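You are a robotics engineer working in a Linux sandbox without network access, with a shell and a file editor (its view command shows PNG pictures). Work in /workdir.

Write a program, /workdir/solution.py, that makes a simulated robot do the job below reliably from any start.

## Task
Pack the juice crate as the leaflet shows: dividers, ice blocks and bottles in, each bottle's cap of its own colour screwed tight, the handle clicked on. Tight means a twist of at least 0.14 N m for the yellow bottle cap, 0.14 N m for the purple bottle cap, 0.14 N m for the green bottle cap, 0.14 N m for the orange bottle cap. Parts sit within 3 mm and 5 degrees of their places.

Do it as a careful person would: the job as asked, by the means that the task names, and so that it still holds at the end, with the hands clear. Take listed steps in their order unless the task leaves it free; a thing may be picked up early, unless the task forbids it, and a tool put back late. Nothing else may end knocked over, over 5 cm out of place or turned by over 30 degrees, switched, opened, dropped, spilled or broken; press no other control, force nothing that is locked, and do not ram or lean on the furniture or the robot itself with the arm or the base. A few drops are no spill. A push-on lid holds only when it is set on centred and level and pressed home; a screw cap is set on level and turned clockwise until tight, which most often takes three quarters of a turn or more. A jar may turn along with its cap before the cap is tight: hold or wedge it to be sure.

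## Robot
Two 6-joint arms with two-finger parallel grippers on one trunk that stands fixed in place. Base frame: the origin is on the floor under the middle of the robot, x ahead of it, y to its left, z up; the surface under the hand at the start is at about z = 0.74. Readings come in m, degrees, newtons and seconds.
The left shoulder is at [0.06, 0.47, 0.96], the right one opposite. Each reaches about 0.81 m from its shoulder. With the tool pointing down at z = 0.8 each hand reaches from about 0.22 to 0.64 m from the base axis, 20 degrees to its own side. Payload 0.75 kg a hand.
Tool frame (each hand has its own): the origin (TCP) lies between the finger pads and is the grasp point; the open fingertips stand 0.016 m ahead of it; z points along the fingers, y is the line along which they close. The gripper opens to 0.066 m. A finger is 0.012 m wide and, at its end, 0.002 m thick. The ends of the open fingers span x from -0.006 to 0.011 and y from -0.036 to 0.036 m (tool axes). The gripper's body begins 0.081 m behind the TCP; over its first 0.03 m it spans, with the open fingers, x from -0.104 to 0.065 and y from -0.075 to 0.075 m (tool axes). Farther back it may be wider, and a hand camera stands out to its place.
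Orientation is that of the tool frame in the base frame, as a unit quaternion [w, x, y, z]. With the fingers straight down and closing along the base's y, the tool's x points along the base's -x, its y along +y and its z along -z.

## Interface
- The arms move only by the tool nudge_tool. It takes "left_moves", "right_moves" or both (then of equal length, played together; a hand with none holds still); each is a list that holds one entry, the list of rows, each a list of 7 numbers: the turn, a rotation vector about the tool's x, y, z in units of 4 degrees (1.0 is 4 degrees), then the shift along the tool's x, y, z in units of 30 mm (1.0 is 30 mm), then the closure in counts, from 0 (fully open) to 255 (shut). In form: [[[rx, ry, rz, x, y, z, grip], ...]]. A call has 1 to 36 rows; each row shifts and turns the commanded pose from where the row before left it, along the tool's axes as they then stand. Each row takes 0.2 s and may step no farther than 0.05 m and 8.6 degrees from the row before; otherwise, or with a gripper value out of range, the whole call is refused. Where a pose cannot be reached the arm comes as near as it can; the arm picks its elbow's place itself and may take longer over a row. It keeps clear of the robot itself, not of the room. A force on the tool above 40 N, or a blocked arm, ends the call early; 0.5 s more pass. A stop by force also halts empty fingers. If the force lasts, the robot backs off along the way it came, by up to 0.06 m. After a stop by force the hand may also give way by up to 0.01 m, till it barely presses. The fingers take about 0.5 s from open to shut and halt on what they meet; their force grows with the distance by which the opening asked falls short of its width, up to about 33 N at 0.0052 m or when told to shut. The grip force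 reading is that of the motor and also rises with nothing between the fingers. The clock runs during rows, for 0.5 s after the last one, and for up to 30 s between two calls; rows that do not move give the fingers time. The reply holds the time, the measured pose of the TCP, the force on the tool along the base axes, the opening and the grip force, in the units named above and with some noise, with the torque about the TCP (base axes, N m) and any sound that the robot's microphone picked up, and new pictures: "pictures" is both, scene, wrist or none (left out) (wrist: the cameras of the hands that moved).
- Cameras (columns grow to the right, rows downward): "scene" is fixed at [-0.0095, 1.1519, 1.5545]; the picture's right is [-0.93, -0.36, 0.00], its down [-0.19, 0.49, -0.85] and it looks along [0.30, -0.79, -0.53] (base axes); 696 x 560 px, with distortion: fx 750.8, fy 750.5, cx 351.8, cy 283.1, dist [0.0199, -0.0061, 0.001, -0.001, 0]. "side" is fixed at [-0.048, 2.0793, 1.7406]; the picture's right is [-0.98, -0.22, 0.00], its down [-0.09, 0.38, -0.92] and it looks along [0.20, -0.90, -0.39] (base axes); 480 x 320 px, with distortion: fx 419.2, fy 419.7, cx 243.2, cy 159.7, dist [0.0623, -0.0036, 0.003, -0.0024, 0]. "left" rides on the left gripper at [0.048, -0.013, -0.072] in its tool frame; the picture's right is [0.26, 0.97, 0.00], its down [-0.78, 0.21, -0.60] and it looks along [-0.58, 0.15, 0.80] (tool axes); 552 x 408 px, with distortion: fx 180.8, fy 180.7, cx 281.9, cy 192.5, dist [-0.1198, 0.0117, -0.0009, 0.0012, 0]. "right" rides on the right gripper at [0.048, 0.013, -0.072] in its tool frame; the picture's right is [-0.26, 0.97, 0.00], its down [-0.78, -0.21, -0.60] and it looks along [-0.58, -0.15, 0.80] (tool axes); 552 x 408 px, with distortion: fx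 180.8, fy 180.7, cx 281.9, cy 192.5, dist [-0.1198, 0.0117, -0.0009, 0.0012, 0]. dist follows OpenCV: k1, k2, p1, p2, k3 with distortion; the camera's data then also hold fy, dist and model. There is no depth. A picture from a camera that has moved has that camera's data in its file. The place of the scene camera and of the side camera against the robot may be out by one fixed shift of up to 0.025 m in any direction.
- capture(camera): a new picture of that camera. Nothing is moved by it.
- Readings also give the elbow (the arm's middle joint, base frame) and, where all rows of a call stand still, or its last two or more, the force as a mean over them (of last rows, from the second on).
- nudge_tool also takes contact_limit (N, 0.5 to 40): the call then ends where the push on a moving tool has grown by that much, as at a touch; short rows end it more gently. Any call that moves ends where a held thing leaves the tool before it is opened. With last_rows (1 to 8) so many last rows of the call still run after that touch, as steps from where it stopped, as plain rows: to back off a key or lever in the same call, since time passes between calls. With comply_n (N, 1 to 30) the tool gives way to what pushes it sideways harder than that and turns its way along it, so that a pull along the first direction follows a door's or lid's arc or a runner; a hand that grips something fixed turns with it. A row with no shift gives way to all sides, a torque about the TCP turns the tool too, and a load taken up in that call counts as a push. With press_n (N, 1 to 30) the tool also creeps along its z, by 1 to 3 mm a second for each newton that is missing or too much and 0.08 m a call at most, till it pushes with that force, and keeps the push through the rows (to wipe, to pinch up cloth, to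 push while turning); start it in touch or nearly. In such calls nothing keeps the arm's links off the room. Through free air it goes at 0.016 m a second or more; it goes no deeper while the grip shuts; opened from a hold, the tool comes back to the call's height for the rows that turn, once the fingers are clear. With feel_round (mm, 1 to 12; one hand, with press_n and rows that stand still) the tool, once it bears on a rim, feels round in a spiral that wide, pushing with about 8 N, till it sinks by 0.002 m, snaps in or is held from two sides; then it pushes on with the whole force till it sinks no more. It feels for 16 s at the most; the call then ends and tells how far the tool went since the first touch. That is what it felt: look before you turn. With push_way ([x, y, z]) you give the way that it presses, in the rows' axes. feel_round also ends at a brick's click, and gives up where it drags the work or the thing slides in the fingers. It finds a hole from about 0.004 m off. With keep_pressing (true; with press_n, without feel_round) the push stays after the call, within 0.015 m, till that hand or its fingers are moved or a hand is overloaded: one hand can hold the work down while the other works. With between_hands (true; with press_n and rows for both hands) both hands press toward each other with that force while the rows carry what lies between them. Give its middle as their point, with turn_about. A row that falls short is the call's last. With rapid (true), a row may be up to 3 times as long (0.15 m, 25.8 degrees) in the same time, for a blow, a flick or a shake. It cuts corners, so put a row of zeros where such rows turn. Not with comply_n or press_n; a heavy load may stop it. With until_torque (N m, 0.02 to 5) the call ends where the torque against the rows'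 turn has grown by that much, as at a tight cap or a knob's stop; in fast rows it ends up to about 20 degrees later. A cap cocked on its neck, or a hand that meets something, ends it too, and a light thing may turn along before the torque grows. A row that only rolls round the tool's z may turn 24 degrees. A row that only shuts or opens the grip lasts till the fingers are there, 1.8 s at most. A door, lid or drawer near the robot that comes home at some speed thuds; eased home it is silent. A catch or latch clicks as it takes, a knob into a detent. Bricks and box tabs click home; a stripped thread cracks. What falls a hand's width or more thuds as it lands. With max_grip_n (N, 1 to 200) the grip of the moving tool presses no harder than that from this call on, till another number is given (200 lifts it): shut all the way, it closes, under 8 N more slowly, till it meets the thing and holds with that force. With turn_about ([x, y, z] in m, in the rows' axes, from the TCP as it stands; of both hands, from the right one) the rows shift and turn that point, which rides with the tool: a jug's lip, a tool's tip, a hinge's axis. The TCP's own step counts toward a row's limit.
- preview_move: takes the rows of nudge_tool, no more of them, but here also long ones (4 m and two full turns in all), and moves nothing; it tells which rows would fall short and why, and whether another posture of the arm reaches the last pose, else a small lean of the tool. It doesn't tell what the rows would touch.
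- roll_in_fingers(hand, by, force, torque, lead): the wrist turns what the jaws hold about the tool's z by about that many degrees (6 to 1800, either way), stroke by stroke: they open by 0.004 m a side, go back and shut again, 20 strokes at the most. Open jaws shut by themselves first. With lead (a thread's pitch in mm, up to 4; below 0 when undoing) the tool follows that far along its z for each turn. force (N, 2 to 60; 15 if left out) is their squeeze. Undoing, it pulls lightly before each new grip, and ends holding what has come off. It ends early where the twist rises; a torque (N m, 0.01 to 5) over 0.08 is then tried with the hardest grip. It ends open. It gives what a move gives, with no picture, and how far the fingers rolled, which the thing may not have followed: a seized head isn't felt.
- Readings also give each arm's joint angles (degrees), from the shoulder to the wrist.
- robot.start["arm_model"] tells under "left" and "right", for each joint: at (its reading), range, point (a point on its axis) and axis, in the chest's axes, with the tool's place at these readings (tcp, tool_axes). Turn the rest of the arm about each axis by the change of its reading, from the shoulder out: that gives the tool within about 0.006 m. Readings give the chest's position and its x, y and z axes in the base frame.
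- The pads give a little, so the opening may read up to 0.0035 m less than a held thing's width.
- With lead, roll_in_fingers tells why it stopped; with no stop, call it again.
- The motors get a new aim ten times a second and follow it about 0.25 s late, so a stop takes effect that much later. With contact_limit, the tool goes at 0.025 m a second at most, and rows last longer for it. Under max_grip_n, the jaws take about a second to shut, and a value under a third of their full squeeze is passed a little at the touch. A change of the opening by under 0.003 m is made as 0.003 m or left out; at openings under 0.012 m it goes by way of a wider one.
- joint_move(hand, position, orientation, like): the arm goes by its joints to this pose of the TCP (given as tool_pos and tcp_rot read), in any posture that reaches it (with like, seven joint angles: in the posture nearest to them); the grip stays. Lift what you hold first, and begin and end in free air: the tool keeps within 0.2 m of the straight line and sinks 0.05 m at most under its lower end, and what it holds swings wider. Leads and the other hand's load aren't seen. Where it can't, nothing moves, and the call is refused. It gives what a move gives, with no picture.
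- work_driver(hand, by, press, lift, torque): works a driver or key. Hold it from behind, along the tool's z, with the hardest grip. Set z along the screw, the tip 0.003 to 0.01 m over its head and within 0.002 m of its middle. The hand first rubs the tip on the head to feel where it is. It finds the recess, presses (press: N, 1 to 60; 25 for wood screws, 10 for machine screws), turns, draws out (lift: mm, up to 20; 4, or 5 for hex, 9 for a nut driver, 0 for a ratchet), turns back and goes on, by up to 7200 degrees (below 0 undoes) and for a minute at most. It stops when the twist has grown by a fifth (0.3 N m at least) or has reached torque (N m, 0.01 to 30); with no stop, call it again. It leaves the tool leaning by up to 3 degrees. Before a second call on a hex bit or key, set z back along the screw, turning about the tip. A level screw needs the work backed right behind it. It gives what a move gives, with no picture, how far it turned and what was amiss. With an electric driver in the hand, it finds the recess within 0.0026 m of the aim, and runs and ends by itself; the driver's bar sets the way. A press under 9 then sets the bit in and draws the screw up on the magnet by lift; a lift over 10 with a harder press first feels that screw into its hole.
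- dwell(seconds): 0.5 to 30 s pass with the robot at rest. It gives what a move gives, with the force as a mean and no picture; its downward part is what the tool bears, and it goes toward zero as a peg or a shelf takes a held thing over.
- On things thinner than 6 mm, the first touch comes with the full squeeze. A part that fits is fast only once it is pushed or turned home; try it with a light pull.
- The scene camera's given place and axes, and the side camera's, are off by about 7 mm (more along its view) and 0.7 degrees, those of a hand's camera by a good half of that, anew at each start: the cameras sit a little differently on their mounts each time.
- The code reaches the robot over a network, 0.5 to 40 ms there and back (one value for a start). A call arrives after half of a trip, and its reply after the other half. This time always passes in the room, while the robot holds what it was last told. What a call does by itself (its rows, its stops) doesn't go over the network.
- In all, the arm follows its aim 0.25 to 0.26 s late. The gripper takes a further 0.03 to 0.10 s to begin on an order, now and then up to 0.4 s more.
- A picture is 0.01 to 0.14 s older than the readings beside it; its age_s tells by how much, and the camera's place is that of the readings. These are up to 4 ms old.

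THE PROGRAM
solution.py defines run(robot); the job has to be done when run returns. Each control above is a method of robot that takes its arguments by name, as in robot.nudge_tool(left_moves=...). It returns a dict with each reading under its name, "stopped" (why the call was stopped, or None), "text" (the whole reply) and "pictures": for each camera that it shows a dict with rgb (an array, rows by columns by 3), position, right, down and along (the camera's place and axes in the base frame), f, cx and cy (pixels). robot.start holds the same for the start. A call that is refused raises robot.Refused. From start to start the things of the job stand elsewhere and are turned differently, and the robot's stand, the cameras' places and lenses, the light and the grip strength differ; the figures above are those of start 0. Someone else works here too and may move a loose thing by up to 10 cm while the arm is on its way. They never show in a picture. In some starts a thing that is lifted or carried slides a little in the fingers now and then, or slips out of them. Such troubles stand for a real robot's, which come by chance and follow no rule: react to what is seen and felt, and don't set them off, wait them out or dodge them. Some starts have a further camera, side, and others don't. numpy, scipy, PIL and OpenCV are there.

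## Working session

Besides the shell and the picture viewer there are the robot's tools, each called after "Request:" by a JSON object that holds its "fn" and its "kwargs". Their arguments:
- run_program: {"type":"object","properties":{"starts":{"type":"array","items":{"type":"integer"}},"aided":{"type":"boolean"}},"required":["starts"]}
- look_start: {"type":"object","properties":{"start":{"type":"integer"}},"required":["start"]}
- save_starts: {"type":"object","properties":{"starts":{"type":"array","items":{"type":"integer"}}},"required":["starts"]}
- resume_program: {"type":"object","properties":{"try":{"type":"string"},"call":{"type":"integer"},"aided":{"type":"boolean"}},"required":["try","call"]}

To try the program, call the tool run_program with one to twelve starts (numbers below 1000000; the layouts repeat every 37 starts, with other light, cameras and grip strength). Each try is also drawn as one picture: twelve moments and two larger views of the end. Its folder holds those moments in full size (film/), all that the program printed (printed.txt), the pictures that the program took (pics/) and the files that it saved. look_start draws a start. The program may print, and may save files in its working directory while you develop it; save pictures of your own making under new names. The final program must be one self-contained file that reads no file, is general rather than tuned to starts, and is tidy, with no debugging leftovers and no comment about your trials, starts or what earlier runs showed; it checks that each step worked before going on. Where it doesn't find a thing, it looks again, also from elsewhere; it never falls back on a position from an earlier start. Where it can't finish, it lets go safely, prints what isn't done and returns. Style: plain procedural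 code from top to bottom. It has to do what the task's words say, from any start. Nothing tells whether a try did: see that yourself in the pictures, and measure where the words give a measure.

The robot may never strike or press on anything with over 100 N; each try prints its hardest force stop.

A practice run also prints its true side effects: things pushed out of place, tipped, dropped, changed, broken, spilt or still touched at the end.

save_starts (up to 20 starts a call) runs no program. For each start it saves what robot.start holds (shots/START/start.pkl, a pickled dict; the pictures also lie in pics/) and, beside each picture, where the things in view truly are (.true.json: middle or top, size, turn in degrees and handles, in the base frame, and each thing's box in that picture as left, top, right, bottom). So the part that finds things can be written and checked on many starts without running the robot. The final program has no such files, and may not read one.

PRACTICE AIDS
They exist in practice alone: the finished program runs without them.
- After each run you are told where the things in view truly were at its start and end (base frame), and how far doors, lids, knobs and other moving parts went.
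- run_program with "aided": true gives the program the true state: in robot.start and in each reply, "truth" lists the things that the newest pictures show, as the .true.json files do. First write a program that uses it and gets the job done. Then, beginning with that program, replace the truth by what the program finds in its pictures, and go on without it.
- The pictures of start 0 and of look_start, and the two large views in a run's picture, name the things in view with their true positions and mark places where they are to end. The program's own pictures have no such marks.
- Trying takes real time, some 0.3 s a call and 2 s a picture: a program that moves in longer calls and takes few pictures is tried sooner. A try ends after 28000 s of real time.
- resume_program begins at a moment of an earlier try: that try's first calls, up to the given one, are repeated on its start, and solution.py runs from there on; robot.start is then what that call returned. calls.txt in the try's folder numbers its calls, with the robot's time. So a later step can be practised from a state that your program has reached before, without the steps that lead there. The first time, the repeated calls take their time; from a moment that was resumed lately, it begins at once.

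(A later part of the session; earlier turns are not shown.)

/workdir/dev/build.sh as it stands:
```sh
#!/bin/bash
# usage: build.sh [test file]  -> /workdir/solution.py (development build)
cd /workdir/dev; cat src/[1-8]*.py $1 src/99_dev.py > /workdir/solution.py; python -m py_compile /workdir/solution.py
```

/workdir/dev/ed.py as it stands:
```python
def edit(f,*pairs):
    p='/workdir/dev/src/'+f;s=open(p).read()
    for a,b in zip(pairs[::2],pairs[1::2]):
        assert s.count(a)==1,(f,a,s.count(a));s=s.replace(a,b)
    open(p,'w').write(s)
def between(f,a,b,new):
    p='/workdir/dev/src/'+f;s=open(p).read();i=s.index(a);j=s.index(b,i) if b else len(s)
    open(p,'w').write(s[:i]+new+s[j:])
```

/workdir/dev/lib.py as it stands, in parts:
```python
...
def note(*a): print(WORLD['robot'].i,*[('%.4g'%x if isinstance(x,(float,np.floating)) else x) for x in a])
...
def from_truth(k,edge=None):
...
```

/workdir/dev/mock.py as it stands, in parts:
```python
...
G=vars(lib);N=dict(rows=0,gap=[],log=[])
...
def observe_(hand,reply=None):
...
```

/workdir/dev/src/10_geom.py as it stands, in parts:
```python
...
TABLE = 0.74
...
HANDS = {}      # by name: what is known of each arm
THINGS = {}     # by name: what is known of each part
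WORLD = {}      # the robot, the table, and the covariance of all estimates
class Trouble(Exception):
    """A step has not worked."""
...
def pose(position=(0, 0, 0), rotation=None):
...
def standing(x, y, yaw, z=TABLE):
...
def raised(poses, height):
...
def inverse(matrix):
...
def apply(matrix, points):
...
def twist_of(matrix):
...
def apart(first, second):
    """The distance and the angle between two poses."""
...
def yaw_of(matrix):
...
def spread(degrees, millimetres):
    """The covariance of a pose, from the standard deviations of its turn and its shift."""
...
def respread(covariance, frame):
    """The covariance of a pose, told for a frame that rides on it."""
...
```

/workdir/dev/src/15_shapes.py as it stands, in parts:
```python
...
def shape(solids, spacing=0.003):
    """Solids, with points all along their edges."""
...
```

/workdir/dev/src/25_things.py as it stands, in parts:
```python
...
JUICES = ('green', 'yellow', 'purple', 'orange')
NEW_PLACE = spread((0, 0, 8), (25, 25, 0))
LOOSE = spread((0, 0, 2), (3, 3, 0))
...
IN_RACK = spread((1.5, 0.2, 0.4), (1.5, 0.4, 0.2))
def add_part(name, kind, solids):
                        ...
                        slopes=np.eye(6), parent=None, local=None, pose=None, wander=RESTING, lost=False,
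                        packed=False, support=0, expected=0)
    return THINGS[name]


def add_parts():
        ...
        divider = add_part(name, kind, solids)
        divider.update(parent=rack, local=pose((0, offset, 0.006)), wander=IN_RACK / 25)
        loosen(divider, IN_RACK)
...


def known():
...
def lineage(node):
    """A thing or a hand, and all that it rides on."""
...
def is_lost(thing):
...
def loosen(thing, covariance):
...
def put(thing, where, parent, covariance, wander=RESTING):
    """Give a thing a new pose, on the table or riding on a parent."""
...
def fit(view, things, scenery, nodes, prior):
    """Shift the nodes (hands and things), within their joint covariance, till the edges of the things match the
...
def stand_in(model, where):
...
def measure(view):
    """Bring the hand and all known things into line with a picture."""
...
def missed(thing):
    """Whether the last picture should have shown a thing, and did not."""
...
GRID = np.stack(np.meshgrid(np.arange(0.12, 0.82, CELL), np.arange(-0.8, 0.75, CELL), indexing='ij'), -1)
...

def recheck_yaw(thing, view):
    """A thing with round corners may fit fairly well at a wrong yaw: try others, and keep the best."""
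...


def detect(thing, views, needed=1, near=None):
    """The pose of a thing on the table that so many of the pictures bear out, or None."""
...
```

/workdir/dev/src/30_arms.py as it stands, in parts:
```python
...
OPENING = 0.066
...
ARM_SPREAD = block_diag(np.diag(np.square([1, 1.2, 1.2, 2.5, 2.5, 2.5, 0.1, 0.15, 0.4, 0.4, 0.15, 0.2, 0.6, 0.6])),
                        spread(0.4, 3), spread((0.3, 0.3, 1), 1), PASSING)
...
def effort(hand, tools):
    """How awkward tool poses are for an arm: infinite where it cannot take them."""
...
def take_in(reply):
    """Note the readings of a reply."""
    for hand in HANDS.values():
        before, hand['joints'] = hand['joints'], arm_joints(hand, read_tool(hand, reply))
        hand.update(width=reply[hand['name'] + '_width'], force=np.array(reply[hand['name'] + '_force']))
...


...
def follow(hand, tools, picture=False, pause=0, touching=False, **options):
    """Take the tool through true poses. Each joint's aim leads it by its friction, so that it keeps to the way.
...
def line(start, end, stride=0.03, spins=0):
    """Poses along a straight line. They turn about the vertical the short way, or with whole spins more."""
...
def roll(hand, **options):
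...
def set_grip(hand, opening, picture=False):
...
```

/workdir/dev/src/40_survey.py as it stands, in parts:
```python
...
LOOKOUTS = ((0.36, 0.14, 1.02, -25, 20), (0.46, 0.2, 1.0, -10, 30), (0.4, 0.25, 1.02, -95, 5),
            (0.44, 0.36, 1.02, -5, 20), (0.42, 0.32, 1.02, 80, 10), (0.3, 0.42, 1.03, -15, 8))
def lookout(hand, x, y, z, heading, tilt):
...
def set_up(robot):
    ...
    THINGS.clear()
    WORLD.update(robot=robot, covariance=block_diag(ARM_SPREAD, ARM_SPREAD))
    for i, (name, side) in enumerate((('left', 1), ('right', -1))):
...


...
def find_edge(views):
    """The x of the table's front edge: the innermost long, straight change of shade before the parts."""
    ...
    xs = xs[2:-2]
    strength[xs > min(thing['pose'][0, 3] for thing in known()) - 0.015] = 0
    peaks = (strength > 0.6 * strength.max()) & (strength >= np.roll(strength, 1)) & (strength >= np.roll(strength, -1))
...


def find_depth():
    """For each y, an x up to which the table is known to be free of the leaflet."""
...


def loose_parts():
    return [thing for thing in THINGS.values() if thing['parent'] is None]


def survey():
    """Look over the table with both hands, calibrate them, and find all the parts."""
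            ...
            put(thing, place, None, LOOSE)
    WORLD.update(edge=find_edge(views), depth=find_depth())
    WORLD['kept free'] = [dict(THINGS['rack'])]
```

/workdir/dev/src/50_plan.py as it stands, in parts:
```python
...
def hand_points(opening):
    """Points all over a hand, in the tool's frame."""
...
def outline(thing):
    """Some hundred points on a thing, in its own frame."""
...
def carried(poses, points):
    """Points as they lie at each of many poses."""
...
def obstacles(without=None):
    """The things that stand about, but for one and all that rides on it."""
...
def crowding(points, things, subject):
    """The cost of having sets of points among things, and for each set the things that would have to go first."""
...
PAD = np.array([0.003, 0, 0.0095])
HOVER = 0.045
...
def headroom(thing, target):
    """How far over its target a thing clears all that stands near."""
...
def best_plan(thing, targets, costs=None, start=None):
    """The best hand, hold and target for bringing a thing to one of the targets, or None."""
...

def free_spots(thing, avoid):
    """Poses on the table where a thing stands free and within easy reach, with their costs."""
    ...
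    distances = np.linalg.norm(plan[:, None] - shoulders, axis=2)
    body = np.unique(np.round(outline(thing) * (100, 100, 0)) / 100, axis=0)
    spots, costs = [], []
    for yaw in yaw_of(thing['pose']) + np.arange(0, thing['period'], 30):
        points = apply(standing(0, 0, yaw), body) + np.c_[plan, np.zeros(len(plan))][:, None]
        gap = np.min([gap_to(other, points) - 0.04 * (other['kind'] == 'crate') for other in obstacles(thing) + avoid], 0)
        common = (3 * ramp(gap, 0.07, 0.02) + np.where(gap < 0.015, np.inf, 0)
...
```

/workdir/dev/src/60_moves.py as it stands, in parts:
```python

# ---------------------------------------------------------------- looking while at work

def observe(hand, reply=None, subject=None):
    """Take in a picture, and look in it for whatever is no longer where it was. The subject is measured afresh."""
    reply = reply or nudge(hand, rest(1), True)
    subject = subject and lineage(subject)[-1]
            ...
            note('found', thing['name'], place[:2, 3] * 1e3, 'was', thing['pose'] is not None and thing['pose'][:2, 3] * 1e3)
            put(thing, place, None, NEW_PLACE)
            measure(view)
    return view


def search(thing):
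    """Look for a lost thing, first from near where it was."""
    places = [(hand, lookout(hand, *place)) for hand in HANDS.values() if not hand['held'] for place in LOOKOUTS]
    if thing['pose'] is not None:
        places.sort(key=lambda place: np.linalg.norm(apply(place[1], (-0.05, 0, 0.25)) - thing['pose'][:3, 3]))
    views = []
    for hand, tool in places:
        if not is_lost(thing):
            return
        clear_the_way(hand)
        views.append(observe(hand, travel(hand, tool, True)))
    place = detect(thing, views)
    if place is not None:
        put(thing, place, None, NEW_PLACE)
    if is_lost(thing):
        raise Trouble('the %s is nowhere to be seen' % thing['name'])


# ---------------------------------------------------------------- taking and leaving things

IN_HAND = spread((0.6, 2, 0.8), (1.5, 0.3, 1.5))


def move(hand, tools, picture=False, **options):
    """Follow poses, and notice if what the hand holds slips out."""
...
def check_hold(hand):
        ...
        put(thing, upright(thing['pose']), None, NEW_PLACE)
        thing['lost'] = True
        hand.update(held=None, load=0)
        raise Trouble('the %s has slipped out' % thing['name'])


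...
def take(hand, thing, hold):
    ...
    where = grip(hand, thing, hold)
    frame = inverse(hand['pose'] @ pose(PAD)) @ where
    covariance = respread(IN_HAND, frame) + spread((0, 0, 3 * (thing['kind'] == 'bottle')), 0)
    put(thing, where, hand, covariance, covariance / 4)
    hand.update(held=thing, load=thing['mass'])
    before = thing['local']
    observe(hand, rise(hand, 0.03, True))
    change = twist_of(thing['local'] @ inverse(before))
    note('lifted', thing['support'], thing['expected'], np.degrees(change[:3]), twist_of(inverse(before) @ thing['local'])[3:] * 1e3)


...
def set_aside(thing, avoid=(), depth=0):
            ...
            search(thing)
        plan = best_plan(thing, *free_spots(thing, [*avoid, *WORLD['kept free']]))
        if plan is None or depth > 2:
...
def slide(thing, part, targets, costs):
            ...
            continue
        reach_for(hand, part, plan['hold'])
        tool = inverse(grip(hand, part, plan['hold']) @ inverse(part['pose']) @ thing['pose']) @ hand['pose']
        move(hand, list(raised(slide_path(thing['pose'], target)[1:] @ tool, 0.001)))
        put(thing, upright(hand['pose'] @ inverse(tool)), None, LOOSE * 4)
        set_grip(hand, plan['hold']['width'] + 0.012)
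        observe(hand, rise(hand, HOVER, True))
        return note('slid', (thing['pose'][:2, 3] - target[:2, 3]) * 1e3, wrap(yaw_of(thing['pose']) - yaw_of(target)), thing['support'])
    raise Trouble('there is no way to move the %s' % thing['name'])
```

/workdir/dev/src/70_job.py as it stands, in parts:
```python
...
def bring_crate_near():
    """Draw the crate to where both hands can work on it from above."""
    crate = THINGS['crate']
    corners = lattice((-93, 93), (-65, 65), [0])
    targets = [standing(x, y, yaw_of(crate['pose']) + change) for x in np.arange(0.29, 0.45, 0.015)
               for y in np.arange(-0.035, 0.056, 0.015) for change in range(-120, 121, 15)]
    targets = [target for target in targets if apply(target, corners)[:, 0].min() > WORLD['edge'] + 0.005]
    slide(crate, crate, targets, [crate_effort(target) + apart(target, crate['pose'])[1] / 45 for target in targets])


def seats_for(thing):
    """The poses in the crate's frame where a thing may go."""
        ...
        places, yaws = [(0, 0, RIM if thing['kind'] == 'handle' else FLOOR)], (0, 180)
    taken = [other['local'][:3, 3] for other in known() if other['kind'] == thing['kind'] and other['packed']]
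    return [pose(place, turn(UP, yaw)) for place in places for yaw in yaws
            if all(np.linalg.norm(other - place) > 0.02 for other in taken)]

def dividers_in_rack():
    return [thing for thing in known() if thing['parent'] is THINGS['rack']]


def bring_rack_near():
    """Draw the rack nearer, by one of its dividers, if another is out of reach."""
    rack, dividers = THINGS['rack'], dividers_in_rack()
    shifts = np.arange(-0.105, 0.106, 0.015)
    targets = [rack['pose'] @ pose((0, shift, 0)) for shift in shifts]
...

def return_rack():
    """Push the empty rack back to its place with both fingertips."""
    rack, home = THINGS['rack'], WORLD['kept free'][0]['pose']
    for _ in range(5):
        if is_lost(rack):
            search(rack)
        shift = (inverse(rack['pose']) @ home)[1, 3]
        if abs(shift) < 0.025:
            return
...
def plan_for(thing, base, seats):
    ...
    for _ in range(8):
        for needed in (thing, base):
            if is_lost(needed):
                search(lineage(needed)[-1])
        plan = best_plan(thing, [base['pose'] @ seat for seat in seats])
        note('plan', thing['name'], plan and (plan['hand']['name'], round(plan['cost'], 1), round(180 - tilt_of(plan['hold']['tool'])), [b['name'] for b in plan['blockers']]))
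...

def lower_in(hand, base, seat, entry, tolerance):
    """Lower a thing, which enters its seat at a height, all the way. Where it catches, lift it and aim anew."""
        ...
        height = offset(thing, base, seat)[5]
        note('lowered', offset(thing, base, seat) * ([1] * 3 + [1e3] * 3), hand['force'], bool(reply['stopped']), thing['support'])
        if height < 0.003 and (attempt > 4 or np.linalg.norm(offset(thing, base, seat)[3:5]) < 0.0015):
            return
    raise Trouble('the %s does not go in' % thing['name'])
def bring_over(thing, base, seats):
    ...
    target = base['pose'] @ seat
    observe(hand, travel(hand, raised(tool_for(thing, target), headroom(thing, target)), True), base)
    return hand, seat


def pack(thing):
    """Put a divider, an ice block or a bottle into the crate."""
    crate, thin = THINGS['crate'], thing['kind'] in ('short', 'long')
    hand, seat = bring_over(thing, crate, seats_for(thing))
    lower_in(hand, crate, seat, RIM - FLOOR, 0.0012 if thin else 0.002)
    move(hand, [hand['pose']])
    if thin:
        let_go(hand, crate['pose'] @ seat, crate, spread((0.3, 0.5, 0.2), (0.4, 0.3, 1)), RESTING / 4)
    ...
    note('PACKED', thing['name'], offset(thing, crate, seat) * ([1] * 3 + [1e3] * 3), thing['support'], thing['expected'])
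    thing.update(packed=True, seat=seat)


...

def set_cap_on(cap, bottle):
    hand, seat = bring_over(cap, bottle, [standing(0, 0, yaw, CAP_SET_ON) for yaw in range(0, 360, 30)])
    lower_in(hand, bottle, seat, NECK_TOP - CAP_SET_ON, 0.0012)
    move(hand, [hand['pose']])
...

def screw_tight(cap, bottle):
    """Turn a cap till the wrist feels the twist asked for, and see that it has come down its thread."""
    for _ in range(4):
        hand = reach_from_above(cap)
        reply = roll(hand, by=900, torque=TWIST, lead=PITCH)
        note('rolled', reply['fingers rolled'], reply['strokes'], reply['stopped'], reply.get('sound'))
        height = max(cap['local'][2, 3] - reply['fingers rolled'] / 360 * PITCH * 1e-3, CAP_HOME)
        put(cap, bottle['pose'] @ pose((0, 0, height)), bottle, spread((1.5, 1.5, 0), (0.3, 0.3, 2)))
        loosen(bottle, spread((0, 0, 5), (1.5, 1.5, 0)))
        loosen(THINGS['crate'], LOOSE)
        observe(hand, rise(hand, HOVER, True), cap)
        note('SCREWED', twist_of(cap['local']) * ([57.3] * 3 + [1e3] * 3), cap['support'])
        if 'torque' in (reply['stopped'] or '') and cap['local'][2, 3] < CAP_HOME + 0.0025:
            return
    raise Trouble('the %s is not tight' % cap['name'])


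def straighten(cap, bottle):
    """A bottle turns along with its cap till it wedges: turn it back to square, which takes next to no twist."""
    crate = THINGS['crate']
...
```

View /workdir/v/a.png

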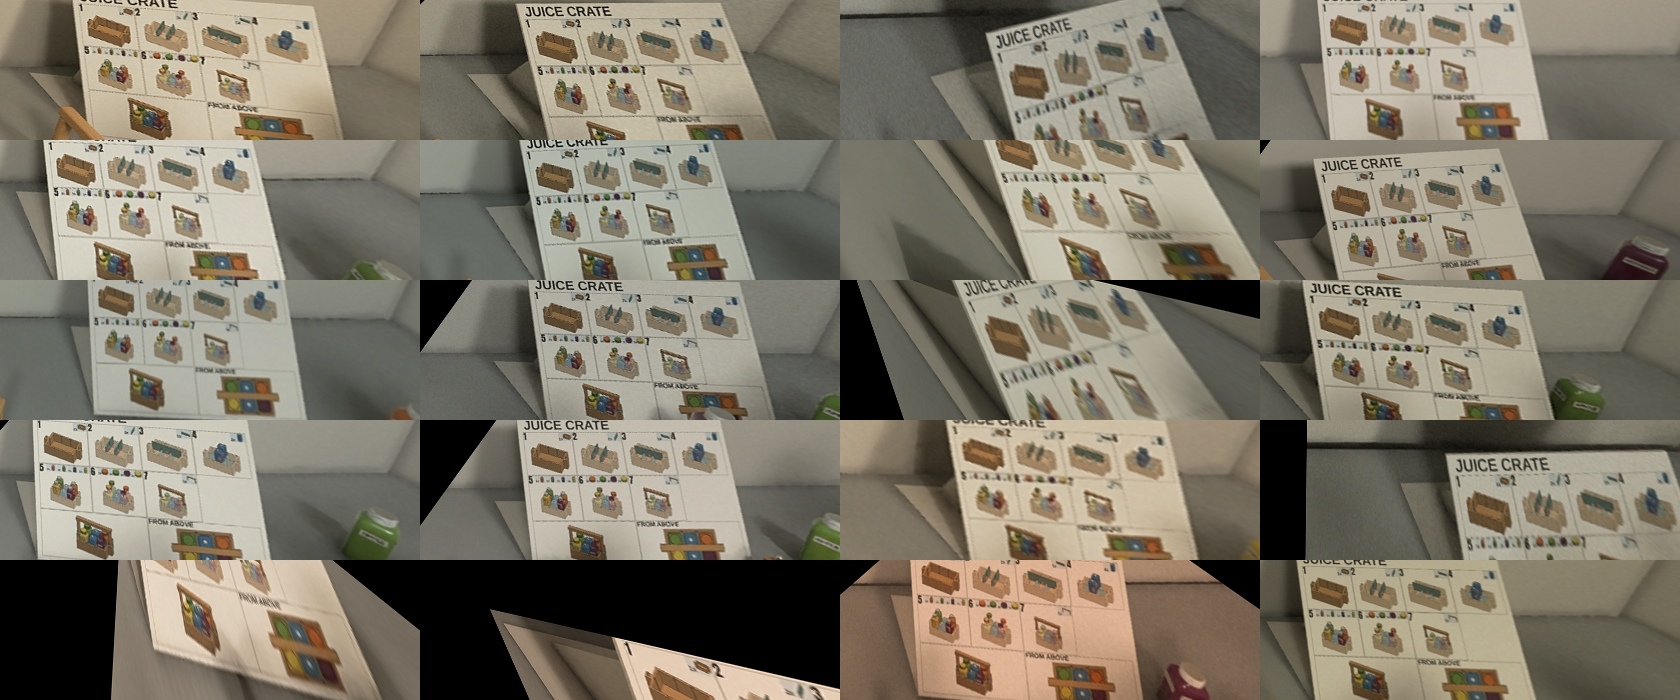

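```bash
cd /workdir/dev; cp -r src src_bak1; python - <<'E'
from ed import *
# ---- generic recheck
between('25_things.py','def recheck_yaw','def detect','''def second_opinion(thing, view, starts, prior):
    """Fit a thing on its own, from several poses, and give the fit that is sharpest."""
    others = [other for other in known() if other is not thing and not is_lost(other)]
    trials = [stand_in(thing['shape'], start) for start in starts]
    for trial in trials:
        fit(dict(view, hand=None), [trial], others + [trial], [trial], prior)
    return max(trials, key=lambda trial: trial['sharpness'])


def recheck_yaw(thing, view):
    """A thing with round corners may fit fairly well at a wrong yaw: try others, and keep the best."""
    starts = [thing['pose'] @ standing(0, 0, yaw, 0) for yaw in (0, -18, 18, -36, 36)]
    best = second_opinion(thing, view, starts, spread((0.3, 0.3, 8), (2, 2, 0.5)))
    if apart(best['pose'], thing['pose'])[1] > 3:
        note('yaw rechecked', thing['name'], apart(best['pose'], thing['pose'])[1])
        put(thing, best['pose'], thing['parent'], LOOSE)
        measure(view)


''')
edit('25_things.py',"packed=False, support=0, expected=0)","seat=None, home=None, support=0, expected=0)",
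 "divider.update(parent=rack, local=pose((0, offset, 0.006)), wander=IN_RACK / 25)",
 "divider.update(parent=rack, local=pose((0, offset, 0.006)), slot=pose((0, offset, 0.006)), wander=IN_RACK / 25)")
# ---- survey
between('40_survey.py','def find_depth','def loose_parts','''def widen_depth(thing):
    """The table is free of the leaflet up to an x for each y: it is so as far back as a thing stands."""
    points = apply(thing['pose'], outline(thing))
    near = np.abs(GRID[0, :, 1, None] - points[:, 1]) < 0.1
    depths = near * (points[:, 0] + 0.015 - 0.45 * (points[:, 2] - TABLE))
    WORLD['depth'] = np.maximum(WORLD['depth'], depths.max(1))


''')
edit('40_survey.py',"""    WORLD.update(edge=find_edge(views), depth=find_depth())
    WORLD['kept free'] = [dict(THINGS['rack'])]
""","""    WORLD['edge'] = find_edge(views)
    for thing in known():
        widen_depth(thing)
""","WORLD.update(robot=robot, covariance=block_diag(ARM_SPREAD, ARM_SPREAD))","WORLD.update(robot=robot, covariance=block_diag(ARM_SPREAD, ARM_SPREAD), depth=np.full(GRID.shape[1], 0.61))",
"strength[xs > min(thing['pose'][0, 3] for thing in known()) - 0.015] = 0","strength[xs > min([thing['pose'][0, 3] for thing in known()], default=1) - 0.015] = 0")
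# ---- plan
edit('50_plan.py','''    body = np.unique(np.round(outline(thing) * (100, 100, 0)) / 100, axis=0)
''','''    body = np.unique(np.round(outline(thing) * (100, 100, 0)) / 100, axis=0)
    vacated = [dict(other, pose=other['home']) for other in known() if other['kind'] == 'rack' and other['home'] is not None]
    things = [*obstacles(thing), *vacated, *avoid]
''',"for other in obstacles(thing) + avoid], 0)","for other in things], 0)",
'def free_spots(thing, avoid):','''def best_target(hand, targets, costs=0):
    """The best of the targets for what a hand holds, as it holds it."""
    tools = np.array(targets).reshape(-1, 4, 4) @ inverse(hand['held']['local'])
    crowded, blockers = crowding(carried(tools, hand_points(hand['width'] + 0.008)), obstacles(), None)
    costs = costs + effort(hand, tools) + crowded + [np.inf if things else 0 for things in blockers]
    if not np.isfinite(costs).any():
        raise Trouble('there is no place for the %s' % hand['held']['name'])
    return targets[costs.argmin()]


def free_spots(thing, avoid=()):''')
# ---- moves
edit('60_moves.py',"""            put(thing, place, None, NEW_PLACE)
            measure(view)
    return view
""","""            put(thing, place, None, NEW_PLACE)
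            measure(view)
            widen_depth(thing)
    if hand['held']:
        recheck_hold(hand, view)
    return view


def hold_spread(hand, where):
    \"\"\"How a thing at a pose may shift and turn between the pads.\"\"\"
    return respread(IN_HAND, inverse(hand['pose'] @ pose(PAD)) @ where)


def recheck_hold(hand, view):
    \"\"\"See whether what a hand holds has slid in the fingers.\"\"\"
    thing = hand['held']
    covariance = hold_spread(hand, thing['pose'])
    starts = [raised(thing['pose'], -drop) for drop in ((0.002,) if thing['support'] > 0.7 else (0.002, 0.008, 0.015))]
    best = second_opinion(thing, view, starts, covariance * 9)
    if best['sharpness'] > thing['sharpness'] + 0.07:
        note('SLID', thing['name'], thing['sharpness'], best['sharpness'], twist_of(inverse(thing['pose']) @ best['pose']) * ([57.3] * 3 + [1e3] * 3))
        put(thing, best['pose'], hand, covariance, covariance / 4)
        measure(view)
""",
"""IN_HAND = spread((0.6, 2, 0.8), (1.5, 0.3, 1.5))


def move""","""def move""",
"# ---------------------------------------------------------------- looking while at work\n","# ---------------------------------------------------------------- looking while at work\n\nIN_HAND = spread((0.6, 2, 0.8), (1.5, 0.3, 1.5))\n\n",
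"""    frame = inverse(hand['pose'] @ pose(PAD)) @ where
    covariance = respread(IN_HAND, frame) + spread""","""    covariance = hold_spread(hand, where) + spread""",
"free_spots(thing, [*avoid, *WORLD['kept free']])","free_spots(thing, avoid)",
"""        reach_for(hand, part, plan['hold'])
""","""        reach_for(hand, part, plan['hold'])
        if thing['home'] is None:
            thing['home'] = thing['pose']
""",
"""        put(thing, place, None, NEW_PLACE)
    if is_lost(thing):""","""        put(thing, place, None, NEW_PLACE)
        widen_depth(thing)
    if is_lost(thing):""",
"""        return note('slid', (thing""","""        note('slid', (thing""","""thing['support'])
    raise Trouble('there is no way to move the""","""thing['support'])
        return
    raise Trouble('there is no way to move the""",
"""    before = thing['local']
    observe(hand, rise(hand, 0.03, True))
    change = twist_of(thing['local'] @ inverse(before))
    note('lifted', thing['support'], thing['expected'], np.degrees(change[:3]), twist_of(inverse(before) @ thing['local'])[3:] * 1e3)
""","""    observe(hand, rise(hand, 0.03, True))
    note('lifted', thing['support'], thing['expected'], twist_of(hold['tool'] @ thing['local']) * ([57.3] * 3 + [1e3] * 3))
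""",
"""        thing['lost'] = True
        hand.update(held=None, load=0)
""","""        thing['lost'] = True
        hand.update(held=None, load=0)
        note('SLIPPED', thing['name'], hand['pose'][:3, 3] * 1e3)
""")
# ---- job
edit('70_job.py',"""    taken = [other['local'][:3, 3] for other in known() if other['kind'] == thing['kind'] and other['packed']]
""","""    taken = [other['seat'][:3, 3] for other in known() if other['kind'] == thing['kind'] and other['seat'] is not None]
""",
"""    crate = THINGS['crate']
    corners = lattice""","""    crate = THINGS['crate']
    if crate_effort(crate['pose']) < WORLD['effort allowed']:
        return
    corners = lattice""",
"""    slide(crate, crate, targets, [crate_effort(target) + apart(target, crate['pose'])[1] / 45 for target in targets])
""","""    slide(crate, crate, targets, [crate_effort(target) + apart(target, crate['pose'])[1] / 45 for target in targets])
    WORLD['effort allowed'] = min(crate_effort(crate['pose']), 12) + 4
    note('crate effort', crate_effort(crate['pose']), crate['pose'][:2, 3] * 1e3, yaw_of(crate['pose']))
""",
"""    rack, home = THINGS['rack'], WORLD['kept free'][0]['pose']
    for _ in range(5):
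        if is_lost(rack):
            search(rack)
        shift = (inverse(rack['pose']) @ home)[1, 3]
""","""    rack = THINGS['rack']
    for _ in range(5):
        if rack['home'] is None:
            return
        if is_lost(rack):
            search(rack)
        shift = (inverse(rack['pose']) @ rack['home'])[1, 3]
""",
"""    observe(hand, travel(hand, raised(tool_for(thing, target), headroom(thing, target)), True), base)
    return hand, seat
""","""    observe(hand, travel(hand, raised(tool_for(thing, target), headroom(thing, target)), True), base)
    if apart(target, base['pose'] @ seat)[0] > 0.02:
        raise Trouble('the %s is not where it was' % base['name'])
    return hand, seat


def in_place(thing, seat):
    \"\"\"Whether the last picture showed a thing on its seat in the crate.\"\"\"
    distance, angle = apart(THINGS['crate']['pose'] @ seat, thing['pose'])
    return not missed(thing) and distance < 0.0027 and angle < 4
""",
"""    crate, thin = THINGS['crate'], thing['kind'] in ('short', 'long')
""","""    crate, thin = THINGS['crate'], thing['kind'] in ('short', 'long')
    if thing['parent'] is THINGS['rack']:
        bring_rack_near()
""",
"""    thing.update(packed=True, seat=seat)
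""","""    if not in_place(thing, seat):
        raise Trouble('the %s is not in its place' % thing['name'])
    thing['seat'] = seat
""",
"def lower_in(hand, base, seat, entry, tolerance):","def lower_in(hand, base, seat, entry, tolerance, short=0.003):",
"if height < 0.003 and (attempt > 4 or np.linalg.norm(offset(thing, base, seat)[3:5]) < 0.0015):","if height < short and (attempt > 4 or np.linalg.norm(offset(thing, base, seat)[3:5]) < short / 2):",
"""def set_cap_on(cap, bottle):
""","""def set_cap_on(cap, bottle):
    \"\"\"Set a cap level on the neck of its bottle.\"\"\"
""")
between('70_job.py','def screw_tight','def straighten','''def screw_tight(cap, bottle):
    """Turn a cap till the wrist feels the twist asked for, and see that it has come down its thread."""
    for _ in range(4):
        hand = reach_from_above(cap)
        reply = roll(hand, by=900, torque=TWIST, lead=PITCH)
        note('rolled', reply['fingers rolled'], reply['strokes'], reply['stopped'], reply.get('heard'))
        height = max(cap['local'][2, 3] - reply['fingers rolled'] / 360 * PITCH * 1e-3, CAP_HOME)
        put(cap, bottle['pose'] @ pose((0, 0, height)), bottle, spread((1.5, 1.5, 0), (0.3, 0.3, 2)))
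        loosen(bottle, spread((0, 0, 5), (1.5, 1.5, 0)))
        loosen(THINGS['crate'], LOOSE)
        observe(hand, rise(hand, HOVER, True), cap)
        note('SCREWED', twist_of(cap['local']) * ([57.3] * 3 + [1e3] * 3), cap['support'])
        if 'torque' in (reply['stopped'] or '') and cap['local'][2, 3] < CAP_HOME + 0.0025:
            cap['seat'] = pose((0, 0, CAP_HOME))
            return
    raise Trouble('the %s is not tight' % cap['name'])


''')
open('/workdir/dev/src/70_job.py','a').write('''


def close_bottle(colour):
    cap, bottle = THINGS[colour + ' cap'], THINGS[colour + ' bottle']
    if cap['parent'] is not bottle:
        set_cap_on(cap, bottle)
    if cap['seat'] is None:
        screw_tight(cap, bottle)
    straighten(cap, bottle)


# ---------------------------------------------------------------- the handle

PEG_HEIGHT = 0.014


def click_on(handle):
    """Set the handle on its pegs and press it home, till it is heard to snap."""
    crate = THINGS['crate']
    hand, seat = bring_over(handle, crate, seats_for(handle))
    lower_in(hand, crate, seat, PEG_HEIGHT, 0.0012, 0.007)
    for push in (20, 26, 32, 38):
        goal = raised(tool_for(handle, crate['pose'] @ seat), -0.002 - push * 0.0006)
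        reply = move(hand, line(hand['pose'], goal, 0.002), touching=True, contact_limit=push)
        note('pressed', push, hand['force'], reply['stopped'] is not None)
        if WORLD['snapped']:
            break
    move(hand, [hand['pose']])
    let_go(hand, crate['pose'] @ seat, crate, spread((0.5, 0.5, 0.2), (0.3, 0.3, 1.5)))
    note('HANDLE', WORLD['snapped'], offset(handle, crate, seat) * ([1] * 3 + [1e3] * 3), handle['support'])
    if not WORLD['snapped']:
        raise Trouble('the handle has not clicked on')
''')
open('/workdir/dev/src/80_run.py','w').write('''

# ---------------------------------------------------------------- from start to end

def back_off(hand):
    """Open fingers that hold nothing loose, and lift the hand from among the things."""
    if not hand['held'] and hand['opening'] == 0:
        set_grip(hand, min(hand['width'] + 0.009, OPENING))
    if hand['pose'][2, 3] < TABLE + 0.16:
        rise(hand, HOVER)


def put_away(hand):
    """Put what a hand holds back into the rack, or on a free spot of the table."""
    thing, rack = hand['held'], THINGS['rack']
    if 'slot' not in thing:
        return put_down(hand, best_target(hand, *free_spots(thing)))
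    if is_lost(rack):
        search(rack)
    target = best_target(hand, [rack['pose'] @ thing['slot'] @ standing(0, 0, yaw, 0) for yaw in (0, 180)])
    seat = inverse(rack['pose']) @ target
    observe(hand, travel(hand, raised(tool_for(thing, target), headroom(thing, target)), True), rack)
    lower_in(hand, rack, seat, 0.0155, 0.0012, 0.004)
    move(hand, [hand['pose']])
    let_go(hand, rack['pose'] @ seat, rack, IN_RACK, IN_RACK / 25)


def free_hands():
    for hand in HANDS.values():
        back_off(hand)
        if hand['held']:
            put_away(hand)


def persist(step, *arguments):
    """Do a step, with the crate at hand. Where it goes wrong, free the hands, look again, and begin it anew."""
    reason = None
    for attempt in range(6):
        try:
            if attempt:
                free_hands()
            for thing in loose_parts():
                if is_lost(thing):
                    search(thing)
            bring_crate_near()
            return step(*arguments)
        except (Trouble, WORLD['robot'].Refused) as trouble:
            note('TROUBLE', trouble)
            reason = trouble
    raise Trouble(reason)


def withdraw():
    """Leave the hands empty and clear, each on its own side."""
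    for hand in HANDS.values():
        try:
            back_off(hand)
            if hand['held']:
                put_away(hand)
            travel(hand, lookout(hand, *LOOKOUTS[-1]))
        except (Trouble, WORLD['robot'].Refused):
            if hand['held']:
                follow(hand, line(hand['pose'], raised(hand['pose'], TABLE - hand['held']['pose'][2, 3]), 0.005), contact_limit=12)
            set_grip(hand, OPENING)
            follow(hand, line(hand['pose'], raised(hand['pose'], HOVER), 0.012))


def run(robot):
    set_up(robot)
    steps = [('put the %s in' % thing['name'], pack, thing) for thing in THINGS.values()
             if thing['kind'] in ('short', 'long', 'ice', 'bottle')]
    steps.insert(3, ('push the rack back', return_rack, THINGS['rack']))
    steps += [('screw the %s cap tight' % colour, close_bottle, colour) for colour in JUICES]
    steps.append(('click the handle on', click_on, THINGS['handle']))
    survey()
    try:
        while steps:
            note('STEP', steps[0][0])
            persist(*steps[0][1:])
            steps.pop(0)
    except Trouble as trouble:
        print('Stopped, as %s. Not done: %s.' % (trouble, ', '.join(step[0] for step in steps)))
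    withdraw()
''')
edit('70_job.py',"def return_rack():","def return_rack(rack):","""    rack = THINGS['rack']
    for _ in range(5):
        if rack['home']""","""    for _ in range(5):
        if rack['home']""")
edit('30_arms.py','''    """Note the readings of a reply."""
''','''    """Note the readings of a reply."""
    WORLD['snapped'] |= 'snap' in reply.get('heard', '')
''')
edit('70_job.py',"""    lower_in(hand, crate, seat, PEG_HEIGHT, 0.0012, 0.007)
""","""    WORLD['snapped'] = False
    lower_in(hand, crate, seat, PEG_HEIGHT, 0.0012, 0.007)
""")
edit('40_survey.py',"depth=np.full(GRID.shape[1], 0.61))","depth=np.full(GRID.shape[1], 0.61),\n                 snapped=False, effort_allowed=0)")
s=open('/workdir/dev/src/70_job.py').read().replace("'effort allowed'","'effort_allowed'");open('/workdir/dev/src/70_job.py','w').write(s)
E
grep -n "packed\|kept free\|find_depth" src/* *.py | cut -c1-160; cat t9.py mock.py
```

```text
lib.py:53:    WORLD.update(edge=edge or min(0.3,min(t['pose'][0,3] for t in known())-0.06),depth=find_depth())
t10.py:14:        put(t,crate['pose']@best[1],crate,RESTING);t['packed']=True;out.append(best[0])
t9.py:10:    hand,seat=bring_over(thing,base,seats);move(hand,line(hand['pose'],tool_for(thing,base['pose']@seat)));let_go(hand,base['pose']@seat,base,RESTING);
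t9.py:12:    from_truth(k);N['log']=[];t=time.time();crate=THINGS['crate'];WORLD['kept free']=[dict(THINGS['rack'])]
from mock import *
N['show']=('aside','return rack') if len(sys.argv)>3 else ('aside','slide','plan','return rack')
def note2(*a):
    if a[0]=='plan' and (a[2] is None or a[2][1]>3.5): N['log'].append('%s %s'%(a[1],a[2] and '%s %.1f %d'%a[2][:3]))
    if a[0]=='aside' and not a[5]: N['log'].append('aside '+a[1])
    if a[0]=='slid': N['log'].append('slid')
    if a[0]=='return rack': N['log'].append('return %.2f'%a[1])
G['note']=note2
def simple(thing,base,seats):
    hand,seat=bring_over(thing,base,seats);move(hand,line(hand['pose'],tool_for(thing,base['pose']@seat)));let_go(hand,base['pose']@seat,base,RESTING);thing['packed']=True
for k in map(int,sys.argv[1:]):
    from_truth(k);N['log']=[];t=time.time();crate=THINGS['crate'];WORLD['kept free']=[dict(THINGS['rack'])]
    try:
        bring_crate_near();N['log'].append('%s %.0f'%(crate['pose'][:2,3],yaw_of(crate['pose'])));bring_rack_near()
        for x in THINGS.values():
            if x['kind'] in('short','long','ice','bottle'): simple(x,crate,seats_for(x))
            if x['kind']=='long': return_rack()
        for c in JUICES: simple(THINGS[c+' cap'],THINGS[c+' bottle'],[standing(0,0,a,0.112) for a in range(0,360,30)])
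        simple(THINGS['handle'],crate,seats_for(THINGS['handle']))
    except Trouble as e: N['log'].append('TROUBLE '+str(e))
    print(k,'%.0fs'%(time.time()-t),' | '.join(N['log']))
from lib import *
import lib
G=vars(lib);N=dict(rows=0,gap=[],log=[])
def follow_(hand,tools,picture=False,pause=0,**o):
    tools=np.array(tools);J=arm_joints(hand,tools)
    if np.any((J<LOWEST-8)|(J>HIGHEST+8)): N['log'].append('LIMIT %s'%J[np.any((J<LOWEST-8)|(J>HIGHEST+8),1)][0])
    hand['joints']=J[-1];N['rows']+=len(tools);refresh();return dict(stopped=None)
def set_grip_(hand,opening,picture=False):
    hand['opening']=opening;hand['width']=opening or N['w']
def observe_(hand,reply=None):
    for t in known(): t.update(support=1,expected=50)
_grip=grip
def grip_(hand,thing,hold): N['w']=hold['width'];return _grip(hand,thing,hold)
_route=route
def route_(hand,goal):
    T=_route(hand,goal);p=hand_points(hand['opening'] or hand['width'])
    if hand['held']: p=np.vstack([p,apply(hand['held']['local'],outline(hand['held']))])
    g,n=min((gap_to(t,carried(np.array(T),p)).min(),t['name']) for t in obstacles())
    if g<0.007: N['log'].append('GAP %.0f %s %s'%(g*1e3,n,hand['held'] and hand['held']['name']))
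    return T
def note_(*a):
    if a[0] in N.get('show',()): N['log'].append(' '.join('%.3g'%x if isinstance(x,(float,np.floating)) else str(x) for x in a))
G.update(follow=follow_,set_grip=set_grip_,observe=observe_,grip=grip_,route=route_,note=note_,recheck_yaw=lambda *a:0)
```

```bash
cd /workdir/dev; python - <<'E'
from ed import *
edit('60_moves.py','''def search(thing):
    """Look for a lost thing, first from near where it was."""''','''def look_for(thing):
    """Look for a thing that is lost, first from near where it was."""''',
'''        widen_depth(thing)
    if is_lost(thing):
        raise''','''        widen_depth(thing)


def search(thing):
    look_for(lineage(thing)[-1])
    if is_lost(thing):
        raise''',
"""    place = detect(thing, views)
    if place is not None:""","""    place = detect(thing, views) if is_lost(thing) else None
    if place is not None:""",
"""        if is_lost(thing):
            search(thing)
        plan = best_plan(thing, *free""","""        search(thing)
        plan = best_plan(thing, *free""")
edit('70_job.py',"""        if is_lost(rack):
            search(rack)
""","""        search(rack)
""","""        for needed in (thing, base):
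            if is_lost(needed):
                search(lineage(needed)[-1])
""","""        search(thing)
        search(base)
""","""    crate = THINGS['crate']
    if crate_effort""","""    crate = THINGS['crate']
    search(crate)
    if crate_effort""","""    rack, dividers = THINGS['rack'], dividers_in_rack()
""","""    rack = THINGS['rack']
    search(rack)
    dividers = [thing for thing in THINGS.values() if thing['parent'] is rack]
""",'''def dividers_in_rack():
    return [thing for thing in known() if thing['parent'] is THINGS['rack']]


''','')
edit('80_run.py',"""                if is_lost(thing):
                    search(thing)
""","""                look_for(thing)
""","""    if is_lost(rack):
        search(rack)
""","""    search(rack)
""")
s=open('lib.py').read().replace(",depth=find_depth())",");[widen_depth(t) for t in known()]");open('lib.py','w').write(s)
s=open('mock.py').read().replace("def observe_(hand,reply=None):","def observe_(hand,reply=None,subject=None):").replace("t.update(support=1,expected=50)","t.update(support=1,expected=50,filled=1)")
s+='''
def lower_(hand,base,seat,*a): move(hand,line(hand['pose'],tool_for(hand['held'],base['pose']@seat)));WORLD['snapped']=True
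def roll_(hand,**o): return {'fingers rolled':730,'strokes':5,'stopped':'torque'}
G.update(lower_in=lower_,roll=roll_,survey=lambda:0)
''';open('mock.py','w').write(s)
open('t9.py','w').write('''from mock import *
def note2(*a):
    if a[0]=='plan' and (a[2] is None or a[2][1]>3.5): N['log'].append('%s %s'%(a[1],a[2] and '%s %.1f %d'%a[2][:3]))
    if a[0]=='aside' and not a[5]: N['log'].append('aside '+a[1])
    if a[0]=='slid': N['log'].append('slid')
    if a[0]=='crate effort': N['log'].append('effort %.1f'%a[1])
    if a[0]=='TROUBLE': N['log'].append('TROUBLE %s'%a[1])
    if a[0]=='return rack': N['log'].append('return %.2f'%a[1])
G['note']=note2;_su=set_up
for k in map(int,sys.argv[1:]):
    G['set_up']=_su;from_truth(k);G['set_up']=lambda r:0;N['log']=[];t=time.time();WORLD['robot'].Refused=KeyboardInterrupt
    run(None)
    print(k,'%.0fs'%(time.time()-t),' | '.join(N['log']))
''')
E
python t9.py 0 4 9 | cut -c1-600
```

```text
0 10s aside yellow cap | slid | effort 0.2
4 11s aside purple cap | aside orange cap | slid | effort 1.4 | slid | return 0.06 | aside first ice block | return 0.06
9 11s aside first ice block | slid | effort 0.2 | purple bottle right 5.2 51 | aside purple bottle
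```

```bash
cd /workdir/dev; ./build.sh
```

```text
(no output)
```

Request:
{"fn": "run_program", "kwargs": {"starts": [1,2,4,9], "aided": true}}

```text
start 1: the program ran to its end; ended at 692 s after 224 calls; force stops 0; side effects: none; picture: runs/014_start1/film.png
truly, at the start (base frame, m): juice crate middle [0.471, -0.054, 0.78], turned 80.0 degrees; short divider middle [0.49, 0.342, 0.775], turned -118.0 degrees; short divider middle [0.527, 0.322, 0.775], turned -118.0 degrees; long divider middle [0.565, 0.303, 0.775], turned -118.0 degrees; ice block middle [0.662, 0.275, 0.792], turned -68.0 degrees; ice block middle [0.582, 0.181, 0.792], turned 78.0 degrees; lemon juice bottle middle [0.414, -0.345, 0.8], turned 166.0 degrees; beetroot juice bottle middle [0.592, -0.388, 0.8], turned 6.0 degrees; apple juice bottle middle [0.663, -0.292, 0.8], turned -60.0 degrees; carrot juice bottle middle [0.492, -0.288, 0.8], turned -170.0 degrees; yellow bottle cap middle [0.622, -0.137, 0.748], turned -162.0 degrees; purple bottle cap middle [0.336, -0.007, 0.748], turned 178.0 degrees; green bottle cap middle [0.347, 0.181, 0.748], turned -169.0 degrees; orange bottle cap middle [0.292, -0.158, 0.748], turned 30.0 degrees; carrying handle middle [0.566, 0.457, 0.804], turned 12.0 degrees; divider rack middle [0.527, 0.322, 0.751], turned -118.0 degrees
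truly, at the end (base frame, m): juice crate middle [0.347, 0.013, 0.78], turned 79.0 degrees; short divider middle [0.471, 0.302, 0.764], turned 87.0 degrees; short divider middle [0.53, 0.322, 0.775], turned -118.0 degrees; long divider middle [0.565, 0.303, 0.775], turned -118.0 degrees; ice block middle [0.662, 0.275, 0.792], turned -68.0 degrees; ice block middle [0.582, 0.181, 0.792], turned 78.0 degrees; lemon juice bottle middle [0.414, -0.345, 0.8], turned 166.0 degrees; beetroot juice bottle middle [0.592, -0.388, 0.8], turned 6.0 degrees; apple juice bottle middle [0.663, -0.292, 0.8], turned -60.0 degrees; carrot juice bottle middle [0.492, -0.288, 0.8], turned -170.0 degrees; yellow bottle cap middle [0.622, -0.137, 0.748], turned -162.0 degrees; purple bottle cap middle [0.31, -0.27, 0.748], turned 178.0 degrees; green bottle cap middle [0.347, 0.181, 0.748], turned -169.0 degrees; orange bottle cap middle [0.292, -0.158, 0.748], turned 30.0 degrees; carrying handle middle [0.566, 0.457, 0.804], turned 12.0 degrees; divider rack middle [0.528, 0.322, 0.751], turned -118.0 degrees
Stopped, as the rack is nowhere to be seen. Not done: put the first short divider in, put the second short divider in, put the long divider in, push the rack back, put the first ice block in, put the second ice block in, put the green bottle in, put the yellow bottle in, put the purple bottle in, put the orange bottle in, screw the green cap tight, screw the yellow cap tight, screw the purple cap tight, screw the orange cap tight, click the handle on.
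calls 226 wall 527

start 2: the program ran to its end; ended at 922 s after 357 calls; force stops 0; side effects: none; picture: runs/014_start2/film.png
truly, at the start (base frame, m): juice crate middle [0.544, 0.02, 0.78], turned -87.0 degrees; short divider middle [0.422, 0.248, 0.775], turned -92.0 degrees; short divider middle [0.464, 0.246, 0.775], turned -92.0 degrees; long divider middle [0.506, 0.244, 0.775], turned -92.0 degrees; ice block middle [0.524, 0.503, 0.792], turned -141.0 degrees; ice block middle [0.328, 0.205, 0.792], turned -100.0 degrees; lemon juice bottle middle [0.573, -0.278, 0.8], turned -96.0 degrees; beetroot juice bottle middle [0.333, -0.115, 0.8], turned -108.0 degrees; apple juice bottle middle [0.478, -0.331, 0.8], turned -165.0 degrees; carrot juice bottle middle [0.337, -0.308, 0.8], turned 19.0 degrees; yellow bottle cap middle [0.296, 0.14, 0.748], turned 171.0 degrees; purple bottle cap middle [0.606, -0.369, 0.748], turned -22.0 degrees; green bottle cap middle [0.455, -0.204, 0.748], turned -173.0 degrees; orange bottle cap middle [0.34, 0.069, 0.748], turned -123.0 degrees; carrying handle middle [0.523, 0.388, 0.804], turned 3.0 degrees; divider rack middle [0.464, 0.246, 0.751], turned -92.0 degrees
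truly, at the end (base frame, m): juice crate middle [0.401, 0.011, 0.78], turned -115.0 degrees; short divider middle [0.413, 0.036, 0.777], turned -26.0 degrees; short divider middle [0.389, -0.014, 0.777], turned 155.0 degrees; long divider middle [0.401, 0.011, 0.777], turned -115.0 degrees; ice block middle [0.428, -0.003, 0.8], turned -115.0 degrees; ice block middle [0.375, 0.022, 0.8], turned -116.0 degrees; lemon juice bottle middle [0.4, 0.074, 0.808], turned -27.0 degrees; beetroot juice bottle middle [0.351, -0.027, 0.808], turned -117.0 degrees; apple juice bottle middle [0.45, 0.051, 0.808], turned 154.0 degrees; carrot juice bottle middle [0.403, -0.052, 0.808], turned 63.0 degrees; yellow bottle cap middle [0.4, 0.074, 0.863], turned -57.0 degrees; purple bottle cap middle [0.351, -0.027, 0.863], turned 46.0 degrees; green bottle cap middle [0.45, 0.051, 0.866], turned 43.0 degrees; orange bottle cap middle [0.302, -0.001, 0.748], turned -108.0 degrees; carrying handle middle [0.523, 0.388, 0.804], turned 3.0 degrees; divider rack middle [0.462, 0.247, 0.751], turned -93.0 degrees
Stopped, as there is no way to set the orange cap aside. Not done: screw the orange cap tight, click the handle on.
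calls 359 wall 728

start 4: the program ran to its end; ended at 836 s after 418 calls; force stops 0; side effects: none; picture: runs/014_start4/film.png
truly, at the start (base frame, m): juice crate middle [0.475, 0.054, 0.78], turned 90.0 degrees; short divider middle [0.568, 0.273, 0.775], turned -84.0 degrees; short divider middle [0.609, 0.278, 0.775], turned -84.0 degrees; long divider middle [0.651, 0.282, 0.775], turned -84.0 degrees; ice block middle [0.418, 0.325, 0.792], turned 2.0 degrees; ice block middle [0.402, 0.515, 0.792], turned 117.0 degrees; lemon juice bottle middle [0.592, -0.453, 0.8], turned -107.0 degrees; beetroot juice bottle middle [0.413, -0.155, 0.8], turned 144.0 degrees; apple juice bottle middle [0.684, -0.214, 0.8], turned 66.0 degrees; carrot juice bottle middle [0.548, -0.137, 0.8], turned 169.0 degrees; yellow bottle cap middle [0.322, -0.334, 0.748], turned -93.0 degrees; purple bottle cap middle [0.351, -0.015, 0.748], turned -101.0 degrees; green bottle cap middle [0.317, -0.112, 0.748], turned 2.0 degrees; orange bottle cap middle [0.365, 0.14, 0.748], turned 89.0 degrees; carrying handle middle [0.434, 0.419, 0.804], turned -10.0 degrees; divider rack middle [0.609, 0.278, 0.751], turned -84.0 degrees
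truly, at the end (base frame, m): juice crate middle [0.423, 0.006, 0.78], turned 75.0 degrees; short divider middle [0.43, 0.033, 0.777], turned -15.0 degrees; short divider middle [0.416, -0.02, 0.777], turned -15.0 degrees; long divider middle [0.423, 0.007, 0.777], turned -104.0 degrees; ice block middle [0.397, 0.014, 0.8], turned -15.0 degrees; ice block middle [0.452, -0.002, 0.8], turned 165.0 degrees; lemon juice bottle middle [0.41, 0.069, 0.808], turned -14.0 degrees; beetroot juice bottle middle [0.38, -0.042, 0.808], turned 166.0 degrees; apple juice bottle middle [0.465, 0.054, 0.808], turned 67.0 degrees; carrot juice bottle middle [0.435, -0.055, 0.808], turned 165.0 degrees; yellow bottle cap middle [0.322, -0.334, 0.748], turned -93.0 degrees; purple bottle cap middle [0.434, -0.275, 0.748], turned -99.0 degrees; green bottle cap middle [0.465, 0.054, 0.867], turned 158.0 degrees; orange bottle cap middle [0.365, 0.14, 0.748], turned 89.0 degrees; carrying handle middle [0.434, 0.419, 0.804], turned -10.0 degrees; divider rack middle [0.601, 0.277, 0.751], turned -85.0 degrees
Stopped, as the left arm finds no way. Not done: screw the green cap tight, screw the yellow cap tight, screw the purple cap tight, screw the orange cap tight, click the handle on.
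calls 420 wall 681

start 9: the program ran to its end; ended at 2060 s after 1130 calls; force stops 0; side effects: none; picture: runs/014_start9/film.png
truly, at the start (base frame, m): juice crate middle [0.502, 0.02, 0.78], turned -90.0 degrees; short divider middle [0.519, 0.284, 0.775], turned -94.0 degrees; short divider middle [0.561, 0.282, 0.775], turned -94.0 degrees; long divider middle [0.603, 0.279, 0.775], turned -94.0 degrees; ice block middle [0.372, 0.123, 0.792], turned -115.0 degrees; ice block middle [0.306, 0.402, 0.792], turned 12.0 degrees; lemon juice bottle middle [0.526, -0.161, 0.8], turned -2.0 degrees; beetroot juice bottle middle [0.635, -0.005, 0.8], turned -130.0 degrees; apple juice bottle middle [0.682, -0.3, 0.8], turned 22.0 degrees; carrot juice bottle middle [0.41, -0.382, 0.8], turned 157.0 degrees; yellow bottle cap middle [0.457, 0.2, 0.748], turned -99.0 degrees; purple bottle cap middle [0.447, -0.266, 0.748], turned 125.0 degrees; green bottle cap middle [0.418, 0.281, 0.748], turned -117.0 degrees; orange bottle cap middle [0.449, -0.194, 0.748], turned 140.0 degrees; carrying handle middle [0.479, 0.471, 0.804], turned 11.0 degrees; divider rack middle [0.561, 0.282, 0.751], turned -94.0 degrees
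truly, at the end (base frame, m): juice crate middle [0.339, 0.013, 0.78], turned -107.0 degrees; short divider middle [0.347, 0.04, 0.777], turned -17.0 degrees; short divider middle [0.331, -0.013, 0.777], turned -17.0 degrees; long divider middle [0.338, 0.014, 0.777], turned -107.0 degrees; ice block middle [0.311, 0.022, 0.8], turned -108.0 degrees; ice block middle [0.368, 0.006, 0.8], turned -17.0 degrees; lemon juice bottle middle [0.33, 0.076, 0.808], turned -17.0 degrees; beetroot juice bottle middle [0.294, -0.03, 0.808], turned 163.0 degrees; apple juice bottle middle [0.382, 0.06, 0.808], turned 72.0 degrees; carrot juice bottle middle [0.35, -0.048, 0.808], turned 160.0 degrees; yellow bottle cap middle [0.33, 0.076, 0.863], turned -112.0 degrees; purple bottle cap middle [0.294, -0.03, 0.863], turned 24.0 degrees; green bottle cap middle [0.382, 0.06, 0.863], turned 107.0 degrees; orange bottle cap middle [0.35, -0.048, 0.864], turned -46.0 degrees; carrying handle middle [0.375, 0.332, 0.804], turned 42.0 degrees; divider rack middle [0.557, 0.282, 0.751], turned -92.0 degrees
Stopped, as the handle does not go in. Not done: click the handle on.
calls 1132 wall 1969
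```

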